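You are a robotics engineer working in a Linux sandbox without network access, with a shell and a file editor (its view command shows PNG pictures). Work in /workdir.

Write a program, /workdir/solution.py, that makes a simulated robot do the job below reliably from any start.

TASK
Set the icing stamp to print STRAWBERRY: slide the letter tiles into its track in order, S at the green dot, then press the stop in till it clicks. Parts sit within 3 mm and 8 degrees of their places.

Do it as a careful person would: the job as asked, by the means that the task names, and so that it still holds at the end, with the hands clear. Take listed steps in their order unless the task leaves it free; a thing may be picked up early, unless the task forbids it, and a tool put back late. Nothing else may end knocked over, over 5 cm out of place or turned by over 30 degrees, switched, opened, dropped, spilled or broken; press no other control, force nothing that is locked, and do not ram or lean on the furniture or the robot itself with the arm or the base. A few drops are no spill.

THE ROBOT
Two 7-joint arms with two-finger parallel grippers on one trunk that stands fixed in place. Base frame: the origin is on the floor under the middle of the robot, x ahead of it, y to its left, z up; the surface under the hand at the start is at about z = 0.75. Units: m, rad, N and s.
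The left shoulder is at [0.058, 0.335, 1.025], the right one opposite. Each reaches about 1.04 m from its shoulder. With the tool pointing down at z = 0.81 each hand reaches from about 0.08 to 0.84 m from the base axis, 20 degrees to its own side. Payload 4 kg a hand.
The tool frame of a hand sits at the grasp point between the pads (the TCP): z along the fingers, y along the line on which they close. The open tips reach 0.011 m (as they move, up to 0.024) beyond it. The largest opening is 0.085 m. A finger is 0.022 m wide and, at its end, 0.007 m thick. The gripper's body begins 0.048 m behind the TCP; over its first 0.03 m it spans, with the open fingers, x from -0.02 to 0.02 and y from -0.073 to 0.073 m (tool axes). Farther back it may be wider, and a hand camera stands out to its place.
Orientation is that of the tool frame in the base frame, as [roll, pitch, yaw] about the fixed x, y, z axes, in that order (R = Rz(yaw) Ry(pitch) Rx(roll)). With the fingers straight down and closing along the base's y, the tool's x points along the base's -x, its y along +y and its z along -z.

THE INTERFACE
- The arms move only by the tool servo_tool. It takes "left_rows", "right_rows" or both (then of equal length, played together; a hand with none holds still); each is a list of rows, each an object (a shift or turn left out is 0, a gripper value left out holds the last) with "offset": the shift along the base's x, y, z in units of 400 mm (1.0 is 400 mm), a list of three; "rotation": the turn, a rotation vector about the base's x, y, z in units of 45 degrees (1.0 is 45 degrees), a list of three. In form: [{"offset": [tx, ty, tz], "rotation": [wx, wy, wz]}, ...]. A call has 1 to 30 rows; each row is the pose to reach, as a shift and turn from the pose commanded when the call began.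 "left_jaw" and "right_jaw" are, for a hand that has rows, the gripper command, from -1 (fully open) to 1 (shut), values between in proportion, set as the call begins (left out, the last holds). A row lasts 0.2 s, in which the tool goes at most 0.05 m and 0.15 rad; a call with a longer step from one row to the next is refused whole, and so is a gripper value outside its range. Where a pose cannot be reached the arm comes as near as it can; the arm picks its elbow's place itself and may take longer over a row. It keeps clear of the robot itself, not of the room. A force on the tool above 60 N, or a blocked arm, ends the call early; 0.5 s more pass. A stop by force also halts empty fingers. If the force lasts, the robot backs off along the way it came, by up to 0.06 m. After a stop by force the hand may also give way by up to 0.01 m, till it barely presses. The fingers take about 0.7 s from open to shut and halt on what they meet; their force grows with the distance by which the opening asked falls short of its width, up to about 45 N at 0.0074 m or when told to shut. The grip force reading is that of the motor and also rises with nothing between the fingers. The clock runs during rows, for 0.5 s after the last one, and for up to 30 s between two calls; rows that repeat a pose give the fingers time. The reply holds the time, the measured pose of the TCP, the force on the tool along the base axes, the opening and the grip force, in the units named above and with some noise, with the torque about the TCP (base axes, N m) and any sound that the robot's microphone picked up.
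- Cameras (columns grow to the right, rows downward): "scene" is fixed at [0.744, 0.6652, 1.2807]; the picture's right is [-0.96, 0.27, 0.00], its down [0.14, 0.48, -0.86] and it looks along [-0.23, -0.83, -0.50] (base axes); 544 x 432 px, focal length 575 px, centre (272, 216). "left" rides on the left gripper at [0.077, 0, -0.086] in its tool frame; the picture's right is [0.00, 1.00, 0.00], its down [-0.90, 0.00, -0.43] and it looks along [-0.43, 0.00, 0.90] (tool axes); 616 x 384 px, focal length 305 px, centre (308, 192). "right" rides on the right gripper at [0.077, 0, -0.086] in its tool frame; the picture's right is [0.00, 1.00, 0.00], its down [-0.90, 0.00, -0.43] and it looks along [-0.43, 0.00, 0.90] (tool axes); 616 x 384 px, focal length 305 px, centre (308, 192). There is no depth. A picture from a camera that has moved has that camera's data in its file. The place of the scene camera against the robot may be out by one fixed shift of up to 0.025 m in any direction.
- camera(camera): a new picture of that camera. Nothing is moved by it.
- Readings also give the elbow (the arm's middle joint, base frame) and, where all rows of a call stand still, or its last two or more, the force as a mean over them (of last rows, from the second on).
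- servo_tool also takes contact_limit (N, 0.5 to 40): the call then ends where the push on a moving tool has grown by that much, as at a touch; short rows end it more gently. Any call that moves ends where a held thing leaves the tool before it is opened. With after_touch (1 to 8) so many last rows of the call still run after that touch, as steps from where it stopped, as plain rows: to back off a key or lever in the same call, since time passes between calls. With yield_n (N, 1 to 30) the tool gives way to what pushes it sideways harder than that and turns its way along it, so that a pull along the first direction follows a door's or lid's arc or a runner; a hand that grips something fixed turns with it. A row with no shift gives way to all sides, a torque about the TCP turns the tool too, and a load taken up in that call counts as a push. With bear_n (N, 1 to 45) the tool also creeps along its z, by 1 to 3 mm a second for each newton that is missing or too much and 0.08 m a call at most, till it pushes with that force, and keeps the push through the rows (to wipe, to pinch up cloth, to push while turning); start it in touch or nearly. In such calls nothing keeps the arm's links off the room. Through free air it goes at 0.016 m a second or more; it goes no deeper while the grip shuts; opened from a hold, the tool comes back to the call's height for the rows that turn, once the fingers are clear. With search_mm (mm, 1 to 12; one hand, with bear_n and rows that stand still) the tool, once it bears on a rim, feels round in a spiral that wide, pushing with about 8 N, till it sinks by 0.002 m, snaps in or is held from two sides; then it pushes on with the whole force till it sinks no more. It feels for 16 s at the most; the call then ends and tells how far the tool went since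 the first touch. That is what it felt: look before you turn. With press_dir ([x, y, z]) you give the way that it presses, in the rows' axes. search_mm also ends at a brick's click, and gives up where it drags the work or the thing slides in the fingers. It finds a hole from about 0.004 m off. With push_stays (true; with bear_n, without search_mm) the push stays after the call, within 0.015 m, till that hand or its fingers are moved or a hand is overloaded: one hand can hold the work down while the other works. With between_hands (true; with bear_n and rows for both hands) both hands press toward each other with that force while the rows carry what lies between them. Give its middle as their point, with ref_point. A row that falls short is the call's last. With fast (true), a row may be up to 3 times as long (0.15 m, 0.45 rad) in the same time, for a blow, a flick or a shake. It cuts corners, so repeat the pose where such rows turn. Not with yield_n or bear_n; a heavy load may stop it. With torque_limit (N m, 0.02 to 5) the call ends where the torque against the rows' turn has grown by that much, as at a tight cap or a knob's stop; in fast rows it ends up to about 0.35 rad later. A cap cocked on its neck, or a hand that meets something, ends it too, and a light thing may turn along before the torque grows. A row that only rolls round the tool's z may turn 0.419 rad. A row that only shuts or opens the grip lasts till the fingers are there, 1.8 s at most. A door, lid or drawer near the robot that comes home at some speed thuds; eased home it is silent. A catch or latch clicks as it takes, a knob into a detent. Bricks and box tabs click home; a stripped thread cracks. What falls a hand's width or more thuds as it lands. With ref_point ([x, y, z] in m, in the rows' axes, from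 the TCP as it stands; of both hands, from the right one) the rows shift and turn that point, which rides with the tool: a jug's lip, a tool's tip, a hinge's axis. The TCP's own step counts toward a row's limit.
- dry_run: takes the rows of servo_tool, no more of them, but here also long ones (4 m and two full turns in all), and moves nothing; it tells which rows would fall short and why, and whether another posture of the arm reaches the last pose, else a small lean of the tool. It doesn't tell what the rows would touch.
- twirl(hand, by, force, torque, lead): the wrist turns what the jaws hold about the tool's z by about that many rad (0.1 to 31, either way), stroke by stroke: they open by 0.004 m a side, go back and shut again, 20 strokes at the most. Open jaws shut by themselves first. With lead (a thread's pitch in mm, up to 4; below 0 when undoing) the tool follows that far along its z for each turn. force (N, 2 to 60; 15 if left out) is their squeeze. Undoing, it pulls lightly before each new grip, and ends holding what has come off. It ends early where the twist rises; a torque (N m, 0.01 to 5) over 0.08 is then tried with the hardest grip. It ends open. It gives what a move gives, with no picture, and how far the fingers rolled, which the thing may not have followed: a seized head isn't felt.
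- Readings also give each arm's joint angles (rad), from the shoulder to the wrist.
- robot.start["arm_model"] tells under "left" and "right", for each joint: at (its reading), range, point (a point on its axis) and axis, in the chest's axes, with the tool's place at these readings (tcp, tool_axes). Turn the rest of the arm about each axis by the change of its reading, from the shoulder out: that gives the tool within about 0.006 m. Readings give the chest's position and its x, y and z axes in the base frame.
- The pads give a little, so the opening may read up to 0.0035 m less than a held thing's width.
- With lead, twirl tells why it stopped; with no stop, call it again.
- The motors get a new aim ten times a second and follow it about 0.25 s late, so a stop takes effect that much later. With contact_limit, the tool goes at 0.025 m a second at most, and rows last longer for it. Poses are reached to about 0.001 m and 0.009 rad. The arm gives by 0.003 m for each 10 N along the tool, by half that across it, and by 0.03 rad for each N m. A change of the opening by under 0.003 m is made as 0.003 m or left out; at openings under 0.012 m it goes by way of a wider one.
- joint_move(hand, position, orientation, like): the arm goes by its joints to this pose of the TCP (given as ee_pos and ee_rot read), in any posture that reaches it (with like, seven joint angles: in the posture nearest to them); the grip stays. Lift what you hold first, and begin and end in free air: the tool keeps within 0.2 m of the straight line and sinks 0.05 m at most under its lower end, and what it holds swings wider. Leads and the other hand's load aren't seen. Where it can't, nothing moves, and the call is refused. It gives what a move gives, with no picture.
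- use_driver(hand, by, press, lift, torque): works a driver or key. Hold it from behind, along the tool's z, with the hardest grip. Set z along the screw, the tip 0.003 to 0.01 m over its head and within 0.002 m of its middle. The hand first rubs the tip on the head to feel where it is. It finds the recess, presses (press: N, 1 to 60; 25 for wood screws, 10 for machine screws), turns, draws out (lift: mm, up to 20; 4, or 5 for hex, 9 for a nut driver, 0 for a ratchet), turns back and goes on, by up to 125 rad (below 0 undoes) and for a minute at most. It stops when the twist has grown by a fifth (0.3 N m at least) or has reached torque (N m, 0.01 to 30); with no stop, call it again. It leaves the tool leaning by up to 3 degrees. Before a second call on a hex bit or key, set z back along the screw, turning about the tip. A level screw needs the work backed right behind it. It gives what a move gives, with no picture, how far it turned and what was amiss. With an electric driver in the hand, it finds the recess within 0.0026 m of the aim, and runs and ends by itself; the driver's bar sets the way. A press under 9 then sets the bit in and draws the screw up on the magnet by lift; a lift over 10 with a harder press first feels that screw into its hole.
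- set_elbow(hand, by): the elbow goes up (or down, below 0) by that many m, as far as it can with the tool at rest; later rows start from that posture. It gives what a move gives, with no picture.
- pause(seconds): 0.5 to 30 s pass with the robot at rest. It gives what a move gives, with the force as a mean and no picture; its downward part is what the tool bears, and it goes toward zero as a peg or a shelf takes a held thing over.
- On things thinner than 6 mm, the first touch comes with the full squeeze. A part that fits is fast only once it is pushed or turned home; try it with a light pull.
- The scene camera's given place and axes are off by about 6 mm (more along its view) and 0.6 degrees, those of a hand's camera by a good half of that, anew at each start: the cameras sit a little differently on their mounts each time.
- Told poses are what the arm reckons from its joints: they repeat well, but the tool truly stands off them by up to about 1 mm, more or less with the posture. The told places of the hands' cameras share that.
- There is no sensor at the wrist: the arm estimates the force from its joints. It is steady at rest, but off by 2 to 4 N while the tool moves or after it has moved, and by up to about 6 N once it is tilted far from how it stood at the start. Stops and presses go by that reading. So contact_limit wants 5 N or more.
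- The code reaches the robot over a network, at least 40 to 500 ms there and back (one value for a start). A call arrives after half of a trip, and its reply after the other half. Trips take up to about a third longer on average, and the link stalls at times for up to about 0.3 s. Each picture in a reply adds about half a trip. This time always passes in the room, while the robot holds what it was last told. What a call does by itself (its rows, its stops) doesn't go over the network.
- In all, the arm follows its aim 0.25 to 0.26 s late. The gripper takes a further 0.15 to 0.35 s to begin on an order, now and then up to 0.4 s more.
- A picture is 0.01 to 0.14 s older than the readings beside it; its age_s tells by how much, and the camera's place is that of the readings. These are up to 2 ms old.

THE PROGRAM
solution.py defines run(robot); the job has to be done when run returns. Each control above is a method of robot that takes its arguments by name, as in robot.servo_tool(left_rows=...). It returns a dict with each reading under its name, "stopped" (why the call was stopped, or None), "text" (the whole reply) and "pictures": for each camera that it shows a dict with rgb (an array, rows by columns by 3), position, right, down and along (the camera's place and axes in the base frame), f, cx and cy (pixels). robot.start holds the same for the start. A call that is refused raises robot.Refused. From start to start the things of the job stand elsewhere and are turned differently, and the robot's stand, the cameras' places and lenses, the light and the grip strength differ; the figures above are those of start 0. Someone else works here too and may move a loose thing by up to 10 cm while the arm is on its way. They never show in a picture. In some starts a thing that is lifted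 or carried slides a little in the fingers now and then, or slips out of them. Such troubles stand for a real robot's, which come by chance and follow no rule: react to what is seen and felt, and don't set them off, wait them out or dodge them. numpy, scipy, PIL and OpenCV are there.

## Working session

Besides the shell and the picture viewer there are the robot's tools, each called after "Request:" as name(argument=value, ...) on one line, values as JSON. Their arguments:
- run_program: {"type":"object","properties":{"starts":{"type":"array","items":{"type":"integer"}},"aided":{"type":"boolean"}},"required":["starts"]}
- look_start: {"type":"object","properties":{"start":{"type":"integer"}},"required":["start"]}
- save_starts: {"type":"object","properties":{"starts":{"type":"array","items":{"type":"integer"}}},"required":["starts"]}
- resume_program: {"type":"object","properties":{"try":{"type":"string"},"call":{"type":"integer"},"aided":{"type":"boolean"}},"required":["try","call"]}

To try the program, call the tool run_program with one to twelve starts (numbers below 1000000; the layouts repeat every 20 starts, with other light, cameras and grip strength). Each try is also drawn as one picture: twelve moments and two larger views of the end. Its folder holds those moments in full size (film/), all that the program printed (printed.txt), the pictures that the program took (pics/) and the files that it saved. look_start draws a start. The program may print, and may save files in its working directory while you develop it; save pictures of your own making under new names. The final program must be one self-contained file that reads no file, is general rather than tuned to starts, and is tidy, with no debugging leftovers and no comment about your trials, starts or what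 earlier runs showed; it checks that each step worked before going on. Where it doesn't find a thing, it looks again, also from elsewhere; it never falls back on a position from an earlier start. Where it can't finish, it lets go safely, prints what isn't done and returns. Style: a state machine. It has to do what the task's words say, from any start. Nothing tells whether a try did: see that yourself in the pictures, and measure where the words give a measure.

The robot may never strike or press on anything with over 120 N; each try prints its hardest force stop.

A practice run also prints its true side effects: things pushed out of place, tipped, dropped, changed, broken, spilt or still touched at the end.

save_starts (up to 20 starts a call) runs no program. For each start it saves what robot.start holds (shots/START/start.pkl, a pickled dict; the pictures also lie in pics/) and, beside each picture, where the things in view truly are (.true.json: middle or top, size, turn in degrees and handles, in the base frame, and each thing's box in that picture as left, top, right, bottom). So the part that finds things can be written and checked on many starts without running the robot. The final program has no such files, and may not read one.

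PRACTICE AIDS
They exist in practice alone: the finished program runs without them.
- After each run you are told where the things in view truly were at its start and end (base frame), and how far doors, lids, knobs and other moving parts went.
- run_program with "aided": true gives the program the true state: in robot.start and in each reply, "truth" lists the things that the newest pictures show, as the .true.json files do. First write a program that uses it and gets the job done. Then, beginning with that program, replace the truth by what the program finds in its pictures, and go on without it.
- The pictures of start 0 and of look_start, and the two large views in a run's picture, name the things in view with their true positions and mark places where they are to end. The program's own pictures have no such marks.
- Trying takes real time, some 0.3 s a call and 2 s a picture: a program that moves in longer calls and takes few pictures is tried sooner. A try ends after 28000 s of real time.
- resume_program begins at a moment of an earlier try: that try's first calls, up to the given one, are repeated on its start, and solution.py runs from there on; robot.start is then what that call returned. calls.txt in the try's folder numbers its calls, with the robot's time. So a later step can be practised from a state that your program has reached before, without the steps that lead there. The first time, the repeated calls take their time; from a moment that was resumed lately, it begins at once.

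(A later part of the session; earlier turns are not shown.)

```bash
cd /workdir; f(){ grep -v " pic " runs/021_start$1/trace.txt | awk '/FORCED/{f=1} f' | grep -E "FORCED|SETBACK|changes|grip |width" | cut -c1-${3:-230} | head -$2; }; f 37 42 170
```

```text
 125.7   FORCED DROP scraper
 306.3   changes [([644., 320., 751.]), ([737., 101., 770.])]
 306.3 grip tile caught [644.49 319.97] yaw 271 left h -1.03 t 0.45 cost 29.9/0.0 -> [0.6  0.25] h 0.35 c 1.2
 317.1   width 22.1 [644.27 320.12 766.39]
 348.0 grip tile on its side [594.38 245.2 ] yaw 20 left h 0.36 t -0.44 cost 0.5/0.9 -> [0.6 0.2] h 0.70 c 1.3
 356.5   width 18.4 [597.33 246.41 759.85]
 374.5 grip T upright [595.63 197.8 ] yaw 41 left h 0.71 t 0.45 cost 0.4/3.4 -> [0.6 0.2] h -1.04 c 0.3
 382.1   width 18.0 [597.49 198.98 767.66]
 400.6 grip T upright [599.69 198.71] yaw 301 left h 0.54 t 0.45 cost 0.2/0.2
 408.1   width 19.9 [601.76 199.6  767.09]
 429.9 grip R upright [568.93 112.31] yaw 245 left h -0.43 t 0.45 cost 0.4/0.4
 438.3   width 19.9 [570.45 111.15 767.34]
 459.6 grip A upright [747.46 282.53] yaw 270 left h 0.00 t 0.45 cost 0.3/0.3
 467.9   width 19.9 [749.42 282.68 767.34]
 474.2   FORCED DROP 30
 669.3   changes [([735., 186., 770.]), ([736., 114., 770.]), ([743., 186., 770.]), ([744., 115., 770.]), ([748.,  54., 770.])]
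 669.3 grip tile caught [739.35 185.95] yaw 271 left h -1.55 t 0.45 cost 11.7/0.0 -> [0.65 0.18] h 0.00 c 3.1
 680.6   width 18.0 [739.68 185.97 786.79]
 698.0 SETBACK the left arm has not reached its pose at [676.66 149.9  786.91] [-29.86 -65.25  36.91] j=[-0.045, 0.833, -0.347, 1.613, 0.059, 0.323, 0.506] stopped=None
 715.0 SETBACK the left arm has not reached its pose at [676.86 149.96 786.86] [-29.92 -65.04  36.86] j=[0.635, 0.812, 0.433, 1.669, -0.463, 0.293, 0.012] stopped=None
 715.0 SETBACK the left arm has not reached its pose at [676.86 149.96 786.86] [-29.92 -65.04  36.86] j=[0.635, 0.812, 0.433, 1.669, -0.463, 0.293, 0.012] stopped=None
 730.1 SETBACK the left arm has not reached its pose at [677.42 224.87 786.84] [-104.8   -63.     36.84] j=[0.414, 0.761, 0.302, 1.744, -0.48, 0.22, 0.211] stopped=None
 730.1 SETBACK the left arm has not reached its pose at [677.42 224.87 786.84] [-104.8   -63.     36.84] j=[0.414, 0.761, 0.302, 1.744, -0.48, 0.22, 0.211] stopped=None
 747.2 SETBACK the left arm has not reached its pose at [677.7  224.35 788.98] [-104.28  -62.74   38.98] j=[0.103, 0.747, -0.016, 1.737, -0.442, 0.216, 0.644] stopped=Non
 747.2 SETBACK the left arm has not reached its pose at [677.7  224.35 788.98] [-104.28  -62.74   38.98] j=[0.103, 0.747, -0.016, 1.737, -0.442, 0.216, 0.644] stopped=Non
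 765.7 SETBACK the left arm has not reached its pose at [676.63 224.58 787.01] [-104.53  -63.8    37.01] j=[0.733, 0.876, 0.7, 1.67, -0.616, 0.403, -0.154] stopped=None
 765.7 SETBACK the left arm has not reached its pose at [676.63 224.58 787.01] [-104.53  -63.8    37.01] j=[0.733, 0.876, 0.7, 1.67, -0.616, 0.403, -0.154] stopped=None
 783.2 SETBACK the left arm has not reached its pose at [679.62 222.03 802.44] [-101.92  -60.87   52.44] j=[-0.113, 0.775, -0.22, 1.644, -0.365, 0.37, 1.004] stopped=None
 783.2 SETBACK the left arm has not reached its pose at [679.62 222.03 802.44] [-101.92  -60.87   52.44] j=[-0.113, 0.775, -0.22, 1.644, -0.365, 0.37, 1.004] stopped=None
 786.8 SETBACK the left arm has not reached its pose at [632.03 194.47 785.06] [ -75.31 -108.99   35.06] j=[0.995, 0.991, 0.972, 1.642, -0.675, 0.635, -0.592] stopped=Non
 786.8 SETBACK the left arm has not reached its pose at [632.03 194.47 785.06] [ -75.31 -108.99   35.06] j=[0.995, 0.991, 0.972, 1.642, -0.675, 0.635, -0.592] stopped=Non
 802.0 SETBACK the left arm has not reached its pose at [601.21 125.23 784.53] [  -6.69 -141.17   34.53] j=[0.798, 0.74, 0.48, 1.873, -0.543, 0.201, 0.012] stopped=None
 802.0 SETBACK the left arm has not reached its pose at [601.21 125.23 784.53] [  -6.69 -141.17   34.53] j=[0.798, 0.74, 0.48, 1.873, -0.543, 0.201, 0.012] stopped=None
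 823.5 SETBACK the left arm has not reached its pose at [551.18 175.54 784.67] [ -57.98 -190.2    34.67] j=[1.058, 0.78, 0.794, 2.011, -0.757, 0.264, -0.154] stopped=None
 823.5 SETBACK the left arm has not reached its pose at [551.18 175.54 784.67] [ -57.98 -190.2    34.67] j=[1.058, 0.78, 0.794, 2.011, -0.757, 0.264, -0.154] stopped=None
 841.6 SETBACK the left arm has not reached its pose at [676.61 174.26 784.81] [-54.22 -64.81  34.81] j=[0.271, 0.764, 0.089, 1.705, -0.527, 0.239, 0.613] stopped=None
 841.6 SETBACK the left arm has not reached its pose at [676.61 174.26 784.81] [-54.22 -64.81  34.81] j=[0.271, 0.764, 0.089, 1.705, -0.527, 0.239, 0.613] stopped=None
 864.1 SETBACK the left arm has not reached its pose at [676.44 247.3  790.8 ] [-127.24  -63.54   40.8 ] j=[0.89, 1.051, 1.031, 1.555, -0.745, 0.677, -0.468] stopped=None
 864.1 SETBACK the left arm has not reached its pose at [676.44 247.3  790.8 ] [-127.24  -63.54   40.8 ] j=[0.89, 1.051, 1.031, 1.555, -0.745, 0.677, -0.468] stopped=None
 887.1 SETBACK the left arm has not reached its pose at [675.52 175.33 784.93] [-55.31 -65.88  34.93] j=[0.051, 0.853, 0.007, 1.485, -0.668, 0.658, 1.506] stopped=None
 887.1 SETBACK the left arm has not reached its pose at [675.52 175.33 784.93] [-55.31 -65.88  34.93] j=[0.051, 0.853, 0.007, 1.485, -0.668, 0.658, 1.506] stopped=None
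 906.7 SETBACK the left arm has not reached its pose at [675.51 175.82 784.48] [-55.8  -65.88  34.48] j=[0.911, 0.979, 0.904, 1.613, -0.834, 0.543, -0.101] stopped=None
```

```bash
cd /workdir; ls dev; wc -l dev/p*.py; cat dev/mk.sh; cat dev/p1_head.py
```

```text
aided.py
b1.py
b2.py
b3.py
b_tmp.py
base.py
cal004.npy
cal1.py
dbg.py
geo.py
glyphs.py
ik1.py
ik2.py
ld.py
meanglyph.pkl
meanink.pkl
mk.sh
mkres.py
mont.py
mounts.pkl
p1_head.py
p2_vis.py
p3_arm.py
p4_plan.py
p5_job.py
s1.py
s2.py
s3.py
s_tmp.py
sub.py
t1.py
t2.py
t3.py
t4.py
t5.py
t6.py
t7.py
t8.py
tri.py
  150 dev/p1_head.py
  355 dev/p2_vis.py
  259 dev/p3_arm.py
  160 dev/p4_plan.py
  590 dev/p5_job.py
 1514 total
#!/bin/bash
# mk.sh [extra files]: debug build;  mk.sh final: final build
cd /workdir
if [ "$1" = final ]; then cat dev/p[1-5]_*.py | python3 -c "
import sys,re
s=sys.stdin.read(); s=re.sub(r'\n    def debug\(self, \*a\):\n        pass\n','',s); s=re.sub(r'\n *self\.debug\(.*','',s); sys.stdout.write(s)" > solution.py
else cat dev/p[1-5]_*.py dev/dbg.py "$@" > solution.py; fi
python3 -c "import ast;ast.parse(open('solution.py').read())"; wc -l solution.py
"""Set the icing stamp to print STRAWBERRY, and lock the row with the end stop.

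The hand cameras find the stamp, the letter tiles and the stop. Each tile is
gripped the right way round (by way of a free spot on the table where the arm
cannot do that at once), lowered into the open end of the track and slid under
the rails. Then the row is pushed home and the stop is pressed in till it clicks.

Units: m, rad, N. Places are in the base frame unless a name says otherwise.
"""
import math
from dataclasses import dataclass

import cv2
import numpy as np
from scipy import ndimage
from scipy.optimize import least_squares
from scipy.spatial.transform import Rotation

WORD = "STRAWBERRY"
MM = 0.001
TABLE = 0.75
UP = np.array([0.0, 0.0, 1.0])
QUARTER = np.pi / 2


# ---------------------------------------------------------------- geometry

def wrap(angle, period=2 * np.pi):
    return (angle + period / 2) % period - period / 2


def yawed(angle):
    c, s = math.cos(angle), math.sin(angle)
    return np.array([[c, -s, 0], [s, c, 0], [0, 0, 1]])


def pitched(angle):
    c, s = math.cos(angle), math.sin(angle)
    return np.array([[c, 0, s], [0, 1, 0], [-s, 0, c]])


def rolled(angle):
    c, s = math.cos(angle), math.sin(angle)
    return np.array([[1, 0, 0], [0, c, -s], [0, s, c]])


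def direction(angle):
    return np.array([np.cos(angle), np.sin(angle), 0.0])


def over(place, height):
    """The point at this height above the table, over the place."""
    return np.array([place[0], place[1], TABLE + height])


def distance(a, b):
    return math.hypot(a[0] - b[0], a[1] - b[1])


def box(xs, ys, zs):
    """The corners of a box whose sides are given in mm."""
    return np.array([(x, y, z) for x in xs for y in ys for z in zs]) * MM


def rounded_box(half_x, half_y, height, radius):
    """The corners of a box on z = 0 with its edges taken off, sides in mm."""
    cut = 0.6 * radius
    xs, ys = [(-half_x + c, half_x - c) for c in (0, cut)], [(-half_y + c, half_y - c) for c in (0, cut)]
    zs = [(c, height - c) for c in (0, cut)]
    return np.vstack([box(xs[0], ys[1], zs[1]), box(xs[1], ys[0], zs[1]), box(xs[1], ys[1], zs[0])])


def laid(solids, rotation):
    """Convex solids turned over and laid on z = 0, with their middle above the origin."""
    turned = [corners @ rotation.T for corners in solids]
    low, high = np.vstack(turned).min(0), np.vstack(turned).max(0)
    return [corners - [*(low + high)[:2] / 2, low[2]] for corners in turned]


# The stamp: x runs along the track to the green dot, z up from the table.
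STAMP = [rounded_box(127, 22, 18, 3),
         box((-124, 124), (-18.4, 18.4), (18, 29.5)),
         box((107.5, 124), (-18.4, 18.4), (18, 35))]
DOT = np.array([115.5, 0, 35]) * MM
FLOOR = 20 * MM          # height of the track's floor
RIM = 29.5 * MM          # and of its rails
POCKET = -106 * MM       # middle of the open end, where parts go in and the stop sits
FIRST_PLACE = 98.5 * MM    # middle of the tile at the dot
PITCH = 20 * MM

# A tile: x runs along the track, y to the top of its letter.
TILE = [box((-10, 10), (-9, 9), (4, 23)), box((-10, 10), (-13, 13), (0, 4))]
RELIEF = box((-5, 5), (-6, 6), (23, 25))
LETTER_HEIGHT = 24.2 * MM
STOP = [rounded_box(13, 13, 21, 1.5)]

# The ways in which a part can lie. A fallen one gets nearer to upright when its +x end is raised.
SHAPES = {
    ("tile", "upright"): TILE,
    ("tile", "on its side"): laid(TILE + [RELIEF], pitched(QUARTER)),
    ("tile", "on its back"): laid(TILE + [RELIEF], pitched(np.radians(102)) @ yawed(QUARTER)),
    ("tile", "upside down"): laid(TILE + [RELIEF], pitched(np.pi) @ yawed(QUARTER)),
    ("stop", "upright"): STOP,
    ("stop", "on its side"): laid(STOP, pitched(QUARTER)),
    ("stop", "upside down"): STOP,
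}
LUMP = [rounded_box(16, 16, 25, 8)]  # room for a part that is caught on something, however it lies

# The strokes of the letters as they read in print, in mm; on the tiles they are mirrored.
STROKES = {
    "S": [[(4.0, 4.8), (2.7, 6.2), (-2.5, 6.2), (-4.6, 4.0), (-3.6, 1.3), (3.6, -1.3), (4.6, -4.0),
           (2.5, -6.2), (-2.7, -6.2), (-4.0, -4.8)]],
    "T": [[(-5.3, 6.2), (5.3, 6.2)], [(0, 6.2), (0, -6.2)]],
    "R": [[(-4.9, -6.2), (-4.9, 6.2), (1.3, 6.2), (3.9, 5.2), (4.9, 3.1), (3.9, 1.0), (1.5, 0), (-4.9, 0)],
          [(0.5, 0), (4.9, -6.2)]],
    "A": [[(-5.4, -6.2), (0, 6.2), (5.4, -6.2)], [(-3.6, -2.2), (3.6, -2.2)]],
    "W": [[(-6.7, 6.2), (-3.3, -6.2), (0, 3.6), (3.3, -6.2), (6.7, 6.2)]],
    "B": [[(-4.8, 0.4), (1.2, 0.4), (3.3, 1.7), (3.8, 3.3), (2.9, 5.2), (0.5, 6.2), (-4.8, 6.2), (-4.8, -6.2),
           (1.2, -6.2), (4.0, -5.2), (4.8, -3.0), (3.7, -0.6), (1.2, 0.4)]],
    "E": [[(4.8, 6.2), (-4.8, 6.2), (-4.8, -6.2), (4.8, -6.2)], [(-4.8, 0), (3.1, 0)]],
    "Y": [[(-5.3, 6.2), (0, 0), (5.3, 6.2)], [(0, 0), (0, -6.2)]],
}


@dataclass(eq=False)
class Thing:
    """A thing as seen: its name, how it lies, its place at its foot and its turn."""
    name: str
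    place: np.ndarray
    yaw: float
    score: float = 0.0
    lie: str = "upright"

    @property
    def solids(self):
        """Its shape, as convex solids in its own frame."""
        if self.name == "stamp":
            return STAMP
        return LUMP if self.lie == "caught" else SHAPES["stop" if self.name == "stop" else "tile", self.lie]

    def to_base(self, points):
        return np.asarray(points) @ yawed(self.yaw).T + self.place

    def to_local(self, points):
        return (np.asarray(points) - self.place) @ yawed(self.yaw)

    def moved(self, x, y, turn):
        """A copy, shifted along its own axes and turned."""
        return Thing(self.name, self.to_base([x, y, 0]), self.yaw + turn, self.score, self.lie)
```

```bash
cd /workdir; cat dev/p2_vis.py
```

```text
# ---------------------------------------------------------------- pictures

HALO = 0.8  # pixels by which blur makes things look larger


class View:
    """A picture of a hand camera that looks straight down."""

    def __init__(self, picture, opening, mount):
        self.rgb = picture["rgb"].astype(np.float32)
        self.focal, self.centre = picture["f"], np.array([picture["cx"], picture["cy"]])
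        self.told_place = np.array(picture["position"])
        self.told_axes = Rotation.from_matrix(np.array([picture[k] for k in ("right", "down", "along")]).T)
        self.set_mount(mount)
        rows, columns = np.indices(self.rgb.shape[:2])
        across, down = (columns - self.centre[0]) / self.focal, (rows - self.centre[1]) / self.focal
        self.past_fingers = down < 0.06 + 0.6 * np.maximum(abs(across) - 0.085 - 4.1 * opening, 0)
        self.ink = self.rgb[..., 0] - self.rgb[..., 1]
        smooth = cv2.GaussianBlur(self.rgb, (0, 0), 0.7)
        red, green, blue = smooth.transpose(2, 0, 1)
        self.redness = (red - 2 * green + blue) / (red + green + blue + 40)
        self.greenness = (green - np.maximum(red, blue)) / (green + 20)
        self.solid = self._not_table(smooth, across, down)
        red, _ = ndimage.label(opened(self.redness > 0.1, 9))
        self.red = (red > 0) & (np.bincount(red.ravel()) > 200 * (MM / self.pixel_size(20 * MM)) ** 2)[red]
        self.gaps = gap_to_outline(self.solid)

    def _not_table(self, smooth, across, down):
        """Where the picture differs from the smoothly shaded colour of the table."""
        logs = np.log(smooth + 12)
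        tones = np.dstack([logs.mean(2), logs[..., 0] - logs[..., 2], logs[..., 1] - logs[..., ::2].mean(2)])
        terms = np.dstack([np.ones_like(across), across, down, across ** 2, down ** 2, across * down])
        samples, sample_terms = (a[::6, ::6][self.past_fingers[::6, ::6]] for a in (tones, terms))
        tolerance = np.array([0.2, 0.08, 0.05])
        trials = samples[::25]
        alike = (abs(samples[None] - trials[:, None]) < tolerance).all(2)
        table = alike[np.argmax(alike.sum(1) * np.exp(-3 * trials[:, 1]))]
        for _ in range(4):
            fit = np.linalg.solve(sample_terms[table].T @ sample_terms[table] + np.diag([0, 1, 1, 1, 1, 1]),
                                  sample_terms[table].T @ samples[table])
            table = (abs(samples - sample_terms @ fit) < 0.7 * tolerance).all(1)
        light, warmth, green = (tones - terms @ fit).transpose(2, 0, 1)
        self.light = light
        solid = (abs(light) > 0.45) | (warmth + 0.15 * abs(light) > 0.17) | (abs(green) > 0.15)
        solid = opened(solid, 3)
        gaps, _ = ndimage.label(~solid)
        return solid | (np.bincount(gaps.ravel()) < 400)[gaps]

    def set_mount(self, mount):
        """Correct the camera's told pose by a shift and a turn in its own axes."""
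        self.place = self.told_place + self.told_axes.apply(mount[:3])
        self.axes = (self.told_axes * Rotation.from_rotvec(mount[3:])).as_matrix()

    def project(self, points):
        seen = (np.asarray(points) - self.place) @ self.axes
        return self.centre + self.focal * seen[..., :2] / seen[..., 2:]

    def on_level(self, pixel, height):
        """The point at this height above the table that the pixel shows."""
        ray = self.axes @ np.append((np.asarray(pixel) - self.centre) / self.focal, 1)
        return self.place + ray * (TABLE + height - self.place[2]) / ray[2]

    def relevelled(self, point, height):
        """The point at this height above the table that is seen in the same direction."""
        return self.on_level(self.project(point), height)

    def pixel_size(self, height):
        return (self.place[2] - TABLE - height) / self.focal

    def shows(self, points):
        return sample(self.past_fingers, self.project(points), outside=0) > 0.99

    def covered_by(self, things, margin=3):
        """The pixels that these things hide, with a margin."""
        mask = np.zeros(self.solid.shape, np.uint8)
        for thing in things:
            for corners in thing.solids:
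                cv2.fillConvexPoly(mask, cv2.convexHull(np.int32(self.project(thing.to_base(corners)).round())), 1)
        return cv2.dilate(mask, np.ones((2 * margin + 1,) * 2)) > 0

    def blobs(self, mask, height, least_area, most_area):
        """The middles of the mask's patches whose area, in square mm, is within these bounds."""
        _, _, stats, middles = cv2.connectedComponentsWithStats(mask.astype(np.uint8))
        areas = stats[1:, cv2.CC_STAT_AREA] * (self.pixel_size(height) / MM) ** 2
        return [self.on_level(m, height) for m in middles[1:][(areas > least_area) & (areas < most_area)]]


def sample(image, pixels, outside=0.0):
    """The image's values at these pixels, interpolated."""
    pixels = np.asarray(pixels)
    where = pixels.reshape(-1, 2).T[::-1]
    return ndimage.map_coordinates(image, where, np.float32, order=1, cval=outside).reshape(pixels.shape[:-1])


def opened(mask, size):
    """The mask without what is thinner than so many pixels."""
    return cv2.morphologyEx(np.uint8(mask), cv2.MORPH_OPEN, np.ones((size, size))) > 0


def closed(mask, size):
    """The mask without the gaps that are narrower than so many pixels."""
    return ~opened(~mask, size)


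def gap_to_outline(mask):
    """Each pixel's distance from the mask's outline, negative inside."""
    inside, outside = (cv2.distanceTransform(np.uint8(m), cv2.DIST_L2, 0).clip(0, 99) for m in (mask, ~mask))
    return cv2.GaussianBlur(np.where(mask, 0.5 - inside, outside - 0.5), (0, 0), 0.7)


def normalised(patches):
    patches = patches - patches.mean(-1, keepdims=True)
    return patches / (np.linalg.norm(patches, axis=-1, keepdims=True) + 1e-9)


class LetterReader:
    """Finds the letters on top of upright tiles by matching drawn ones."""
    STEP = 0.1 * MM
    TURNS = np.radians(np.arange(0, 360, 6))

    def __init__(self):
        grid = np.array([(x, y, 0) for x in np.arange(-9, 9.1, 0.5) for y in np.arange(-9, 9.1, 0.5)]) * MM
        self.face = grid[(abs(grid[:, 0]) < 8.6 * MM) & (abs(grid[:, 1]) < 8.1 * MM)]
        self.disc = grid[np.linalg.norm(grid, axis=1) < 9.1 * MM]
        self.models, self.middles, turned = {}, {}, []
        for name, strokes in STROKES.items():
            drawing = np.zeros((301, 301), np.float32)
            for stroke in strokes:
                cv2.polylines(drawing, [np.int32(np.round(self._pixels(np.multiply(stroke, [-MM, MM]))))],
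                              False, 1.0, 19)
            drawing = cv2.GaussianBlur(drawing, (0, 0), 6)
            self.middles[name] = np.append((np.array(ndimage.center_of_mass(drawing))[::-1] - 150) * self.STEP, 0)
            slope_y, slope_x = np.gradient(drawing, self.STEP)
            ink, dx, dy = (sample(a, self._pixels(self.face)) for a in (drawing, slope_x, slope_y))
            model = np.stack([ink, dx, dy, dy * self.face[:, 0] - dx * self.face[:, 1], np.ones_like(ink)], 1)
            self.models[name] = normalised(ink), np.linalg.pinv(model)
            turned.append([sample(drawing, self._pixels(self.disc @ yawed(turn) + self.middles[name]))
                           for turn in self.TURNS])
        self.turned = normalised(np.array(turned))

    def _pixels(self, points):
        return points[..., :2] / self.STEP + 150

    def refine(self, view, tile):
        """The tile moved to where its letter fits the picture best, with the likeness as its score."""
        ink, solver = self.models[tile.name]
        for _ in range(10):
            patch = sample(view.ink, view.project(tile.to_base(self.face + UP * LETTER_HEIGHT)))
            gain, *steps, _ = solver @ patch
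            steps = np.clip(-np.array(steps) / max(gain, 1e-3), [-MM, -MM, -0.1], [MM, MM, 0.1])
            tile = tile.moved(*steps)
        tile.score = float(normalised(patch) @ ink)
        return tile

    def read(self, view, base=0.0):
        """The upright tiles in the picture that stand at this height above the table."""
        height = base + LETTER_HEIGHT
        red = np.clip(view.redness - 0.02, 0, None) * (view.solid & ~ndimage.binary_dilation(view.red, iterations=2))
        spread = 4 * MM / view.pixel_size(height)
        blurred = cv2.GaussianBlur(red, (0, 0), spread)
        peaks = (blurred == ndimage.maximum_filter(blurred, int(2 * spread))) & (blurred > 0.002) & view.past_fingers
        tiles = []
        for pixel in np.argwhere(peaks)[np.argsort(-blurred[peaks])][:60, ::-1]:
            middle = view.on_level(pixel, height)
            for _ in range(3):
                middle = middle + np.average(self.disc, 0, sample(red, view.project(self.disc + middle)) + 1e-6)
            if view.shows(self.disc[::7] + middle).all() and all(distance(middle, t.place) > 12 * MM for t in tiles):
                best = best_of(self._guesses(view, middle, base))
                if best and best.score > 0.8:
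                    tiles.append(best)
        return tiles

    def _guesses(self, view, middle, base):
        likeness = self.turned @ normalised(sample(view.ink, view.project(self.disc + middle)))
        likeness *= likeness == ndimage.maximum_filter1d(likeness, 11, mode="wrap")
        for index, turn in zip(*np.unravel_index(np.argsort(-likeness, None)[:8], likeness.shape)):
            if likeness[index, turn] > 0.4:
                name, yaw = list(STROKES)[index], self.TURNS[turn]
                yield self.refine(view, Thing(name, over(middle - yawed(yaw) @ self.middles[name], base), yaw))


def outline(view, thing):
    """Points of the thing, in its own frame, on its outline in the picture, and the outline's normals."""
    solids = thing.solids
    pixels = [view.project(thing.to_base(corners)) for corners in solids]
    hulls = [cv2.convexHull(p.astype(np.float32), returnPoints=False)[:, 0] for p in pixels]
    sides = [np.roll(p[hull], -1, 0) - p[hull] for p, hull in zip(pixels, hulls)]
    outward = [side[:, ::-1] * [1, -1] / (np.linalg.norm(side, axis=1, keepdims=True) + 1e-9) for side in sides]
    points, normals = [], []
    for index, (corners, hull) in enumerate(zip(solids, hulls)):
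        ends = np.append(0, np.cumsum(np.linalg.norm(sides[index], axis=1)))
        along = np.arange(0.5, ends[-1], 2.0)
        edge = np.searchsorted(ends, along) - 1
        share = ((along - ends[edge]) / np.diff(ends)[edge])[:, None]
        on_edge = corners[hull[edge]] * (1 - share) + corners[np.roll(hull, -1)[edge]] * share
        beside = view.project(thing.to_base(on_edge)) + 0.2 * outward[index][edge]
        bare = np.ones(len(edge), bool)
        for other in set(range(len(solids))) - {index}:
            bare &= ((beside[:, None] - pixels[other][hulls[other]]) * outward[other]).sum(2).max(1) > 0
        points.append(on_edge[bare])
        normals.append(outward[index][edge[bare]])
    return np.vstack(points), np.vstack(normals)


def fit_outline(views, thing, reaches=(10, 8, 6, 4, 3, 2, 2, 2)):
    """The thing moved to where its outline fits the pictures; its score is the share that fits."""
    nudges = np.diag([MM, MM, 0.01])
    halo = HALO
    for reach in reaches:
        slopes, gaps, facing = [], [], []
        for view in views:
            points, normals = outline(view, thing)
            shown = view.shows(thing.to_base(points))
            points, normals = points[shown], normals[shown]
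            pixels = view.project(thing.to_base(points))
            inner, gap, outer = (sample(view.gaps, pixels + (halo + k) * normals, 99) for k in (-1.5, 0, 1.5))
            shifts = [view.project(thing.moved(*nudge).to_base(points)) - pixels for nudge in nudges]
            slopes.append(np.stack([(shift * normals).sum(1) for shift in shifts + [normals]], 1))
            gaps.append(gap)
            facing.append(outer - inner > 1.8)
        slopes, gaps, facing = np.vstack(slopes), np.concatenate(gaps), np.concatenate(facing)
        weighted = slopes.T * facing * np.clip(1 - (gaps / reach) ** 2, 0, 1) ** 2
        step = np.linalg.solve(weighted @ slopes + np.diag([0.5, 0.5, 0.5, 5 * reach ** 2]), -weighted @ gaps)
        thing, halo = thing.moved(*nudges @ step[:3]), np.clip(halo + step[3], -0.3, 2)
    thing.score = float(np.sum(facing & (abs(gaps) < 1.5)) / max(len(gaps), 30))
    return thing


def best_of(things):
    return max(things, key=lambda thing: thing.score, default=None)


def fit_stamp(view, guess):
    """The stamp near the guess. Its long sides fit at any shift along it, so several are tried."""
    return best_of(fit_outline([view], guess.moved(shift * MM, 0, 0)) for shift in (0, -8, 8, -16, 16))


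def find_stamp(view):
    """The stamp, if the picture shows its green dot and half of its length."""
    inner = np.array([(x, y, 25) for x in range(-115, 120, 10) for y in (-14, 14)]) * MM
    outer = inner * [1, 2.4, 0.5]
    found = []
    for dot in view.blobs((view.greenness > 0.15) & view.past_fingers, DOT[2], 15, 200):
        guesses = [Thing("stamp", dot - yawed(yaw) @ DOT, yaw) for yaw in np.radians(np.arange(0, 360, 2))]
        spots = np.array([guess.to_base(np.stack([inner, outer])) for guess in guesses])
        filled = ((2 * sample(view.solid, view.project(spots)) - 1) * view.shows(spots)).sum(2)
        found.append(fit_stamp(view, guesses[np.argmax(filled[:, 0] - filled[:, 1])]))
    return best_of(stamp for stamp in found if stamp.score > 0.6 and view.shows(stamp.to_base(inner)).mean() > 0.5)


def find_stops(view):
    """The red blocks in the picture that have the shape of the stop, standing on the table."""
    stops = []
    for middle in view.blobs(view.red, 15 * MM, 250, 1700):
        if view.shows(middle + box((-15, 15), (-15, 15), (0,))).all():
            stops.append(best_of(fit_outline([view], Thing("stop", over(middle, 0), yaw, lie=lie))
                                 for lie in ("upright", "on its side") for yaw in np.radians(range(0, 180, 30))))
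    return [stop for stop in stops if stop.score > 0.6 and stop.lie == "upright"]


def side_mark(view, tile, side):
    """How much redder than its margins the middle of the tile's side at -y (-1) or +y (1) is."""
    patch = np.array([(x, 9 * side, z) for x in np.arange(-3, 3.1, 0.5) for z in np.arange(12, 20.1, 0.5)]) * MM
    flanks = np.vstack([patch * [0.3, 1, 1] + [x * MM, 0, 0] for x in (-6.5, 6.5)])
    middle, margins = (sample(view.redness, view.project(tile.to_base(p))).mean() for p in (patch, flanks))
    return middle - margins


def front_edge_shift(view, place, heading):
    """How far ahead of this place a held part's foot is, going by its front edge against the table."""
    edge = place + np.array([(13, y, 1) for y in range(-6, 7)]) * MM @ yawed(heading).T
    gap = np.median(sample(view.gaps, view.project(edge)))
    return -(gap + HALO) * view.pixel_size(place[2] - TABLE)


def find_strays(view, known):
    """Where the picture shows something of a part's size that is none of the known things."""
    rest = view.solid & ~view.covered_by(known) & view.past_fingers & ((view.light > -0.4) | view.red)
    return view.blobs(opened(rest, 5), 12 * MM, 150, 1700)


def find_changes(view, before, known):
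    """Where an unknown thing of a part's size has come since an earlier picture from about the same place."""
    square = over(view.place, 12 * MM) + box((-50, 50), (-50, 50), (0,))
    warp = cv2.getPerspectiveTransform(np.float32(before.project(square)), np.float32(view.project(square)))
    warped = cv2.warpPerspective(before.rgb, warp, view.solid.shape[::-1], borderMode=cv2.BORDER_REPLICATE)
    old, new = (np.log(cv2.GaussianBlur(rgb, (0, 0), 0.8) + 12) for rgb in (warped, view.rgb))
    new -= np.median((new - old)[view.past_fingers], 0)
    near = np.ones((5, 5))
    changed = np.maximum(new - cv2.dilate(old, near), cv2.erode(old, near) - new).max(2) > 0.06
    old_edges, new_edges = (cv2.morphologyEx(logs, cv2.MORPH_GRADIENT, np.ones((3, 3))).max(2) for logs in (old, new))
    outlined = closed(new_edges > 0.08 + 1.5 * cv2.dilate(old_edges, near), 23)  # shadows have no sharp edges
    come = closed(changed & view.solid & ~view.covered_by(known), 11) & outlined & view.past_fingers
    return view.blobs(opened(come, 9), 12 * MM, 200, 1700)


def fit_fallen(views, place):
    """The part that lies at this place, from pictures taken from several sides."""
    name = "stop" if sample(views[0].red, views[0].project(place + box((-4, 4), (-4, 4), (0,)))).mean() > 0.5 else "tile"
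    guesses = [fit_outline(views, Thing(name, over(place, 0), yaw, lie=lie), reaches=(12, 8, 5, 3))
               for kind, lie in SHAPES if kind == name for yaw in np.radians(range(0, 360, 30))]
    return best_of(fit_outline(views, guess) for guess in sorted(guesses, key=lambda g: -g.score)[:6])


def fit_mount(sightings):
    """The shift and turn of a camera on its mount that bring (view, tile) sightings to agree, or None."""
    groups = []
    for view, tile in sightings:
        group = next((g for g in groups if g[0][0].name == tile.name
                      and distance(g[0][0].place, tile.place) < 18 * MM), None)
        if group is None:
            groups.append(group := [])
        group.append((tile, view, view.project(over(tile.place, LETTER_HEIGHT))))
    groups = [group for group in groups if len(group) > 1]
    if sum(len(group) - 1 for group in groups) < 6:
        return None

    def misfit(mount):
        for view in {view for view, _ in sightings}:
            view.set_mount(mount)
        places = [np.array([view.on_level(pixel, LETTER_HEIGHT)[:2] for _, view, pixel in group]) for group in groups]
        spread = np.concatenate([(p - p.mean(0)).ravel() for p in places])
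        return np.concatenate([spread / (0.3 * MM), mount[:3] / (6 * MM), mount[3:] / 0.01])

    return least_squares(misfit, np.zeros(6), loss="soft_l1", x_scale=MM).x


class TableMap:
    """Which spots of the table were bare when they were last seen, in cells of a millimetre."""
    CORNER, CELLS = np.array([0.15, -0.7]), (950, 1400)

    def __init__(self):
        self.bare = np.zeros(self.CELLS, bool)

    def update(self, view, without=()):
        """Take in a picture, as it would be without the given things."""
        seen = np.uint8(view.past_fingers) * np.where(view.solid & ~view.covered_by(without), 1, 2).astype(np.uint8)
        square = over(view.place, 0) + box((-50, 50), (-50, 50), (0,))
        warp = cv2.getPerspectiveTransform(np.float32(view.project(square)), np.float32(self._cells(square)))
        cells = cv2.warpPerspective(seen, warp, self.CELLS[::-1], flags=cv2.INTER_NEAREST)
        self.bare = np.where(cells > 0, cells == 2, self.bare)

    def _cells(self, points):
        return ((points[..., :2] - self.CORNER) / MM)[..., ::-1]

    def taken(self, points):
        columns, rows = np.int32(self._cells(points).round()).T
        return ~self.bare[rows.clip(0, self.CELLS[0] - 1), columns.clip(0, self.CELLS[1] - 1)]

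    def spots(self, radius):
        """Places on a coarse grid with this much bare table all round."""
        room = cv2.distanceTransform(np.uint8(self.bare), cv2.DIST_L2, 5) * MM
        return [over(self.CORNER + cell * 25 * MM, 0) for cell in np.argwhere(room[::25, ::25] > radius)]
```

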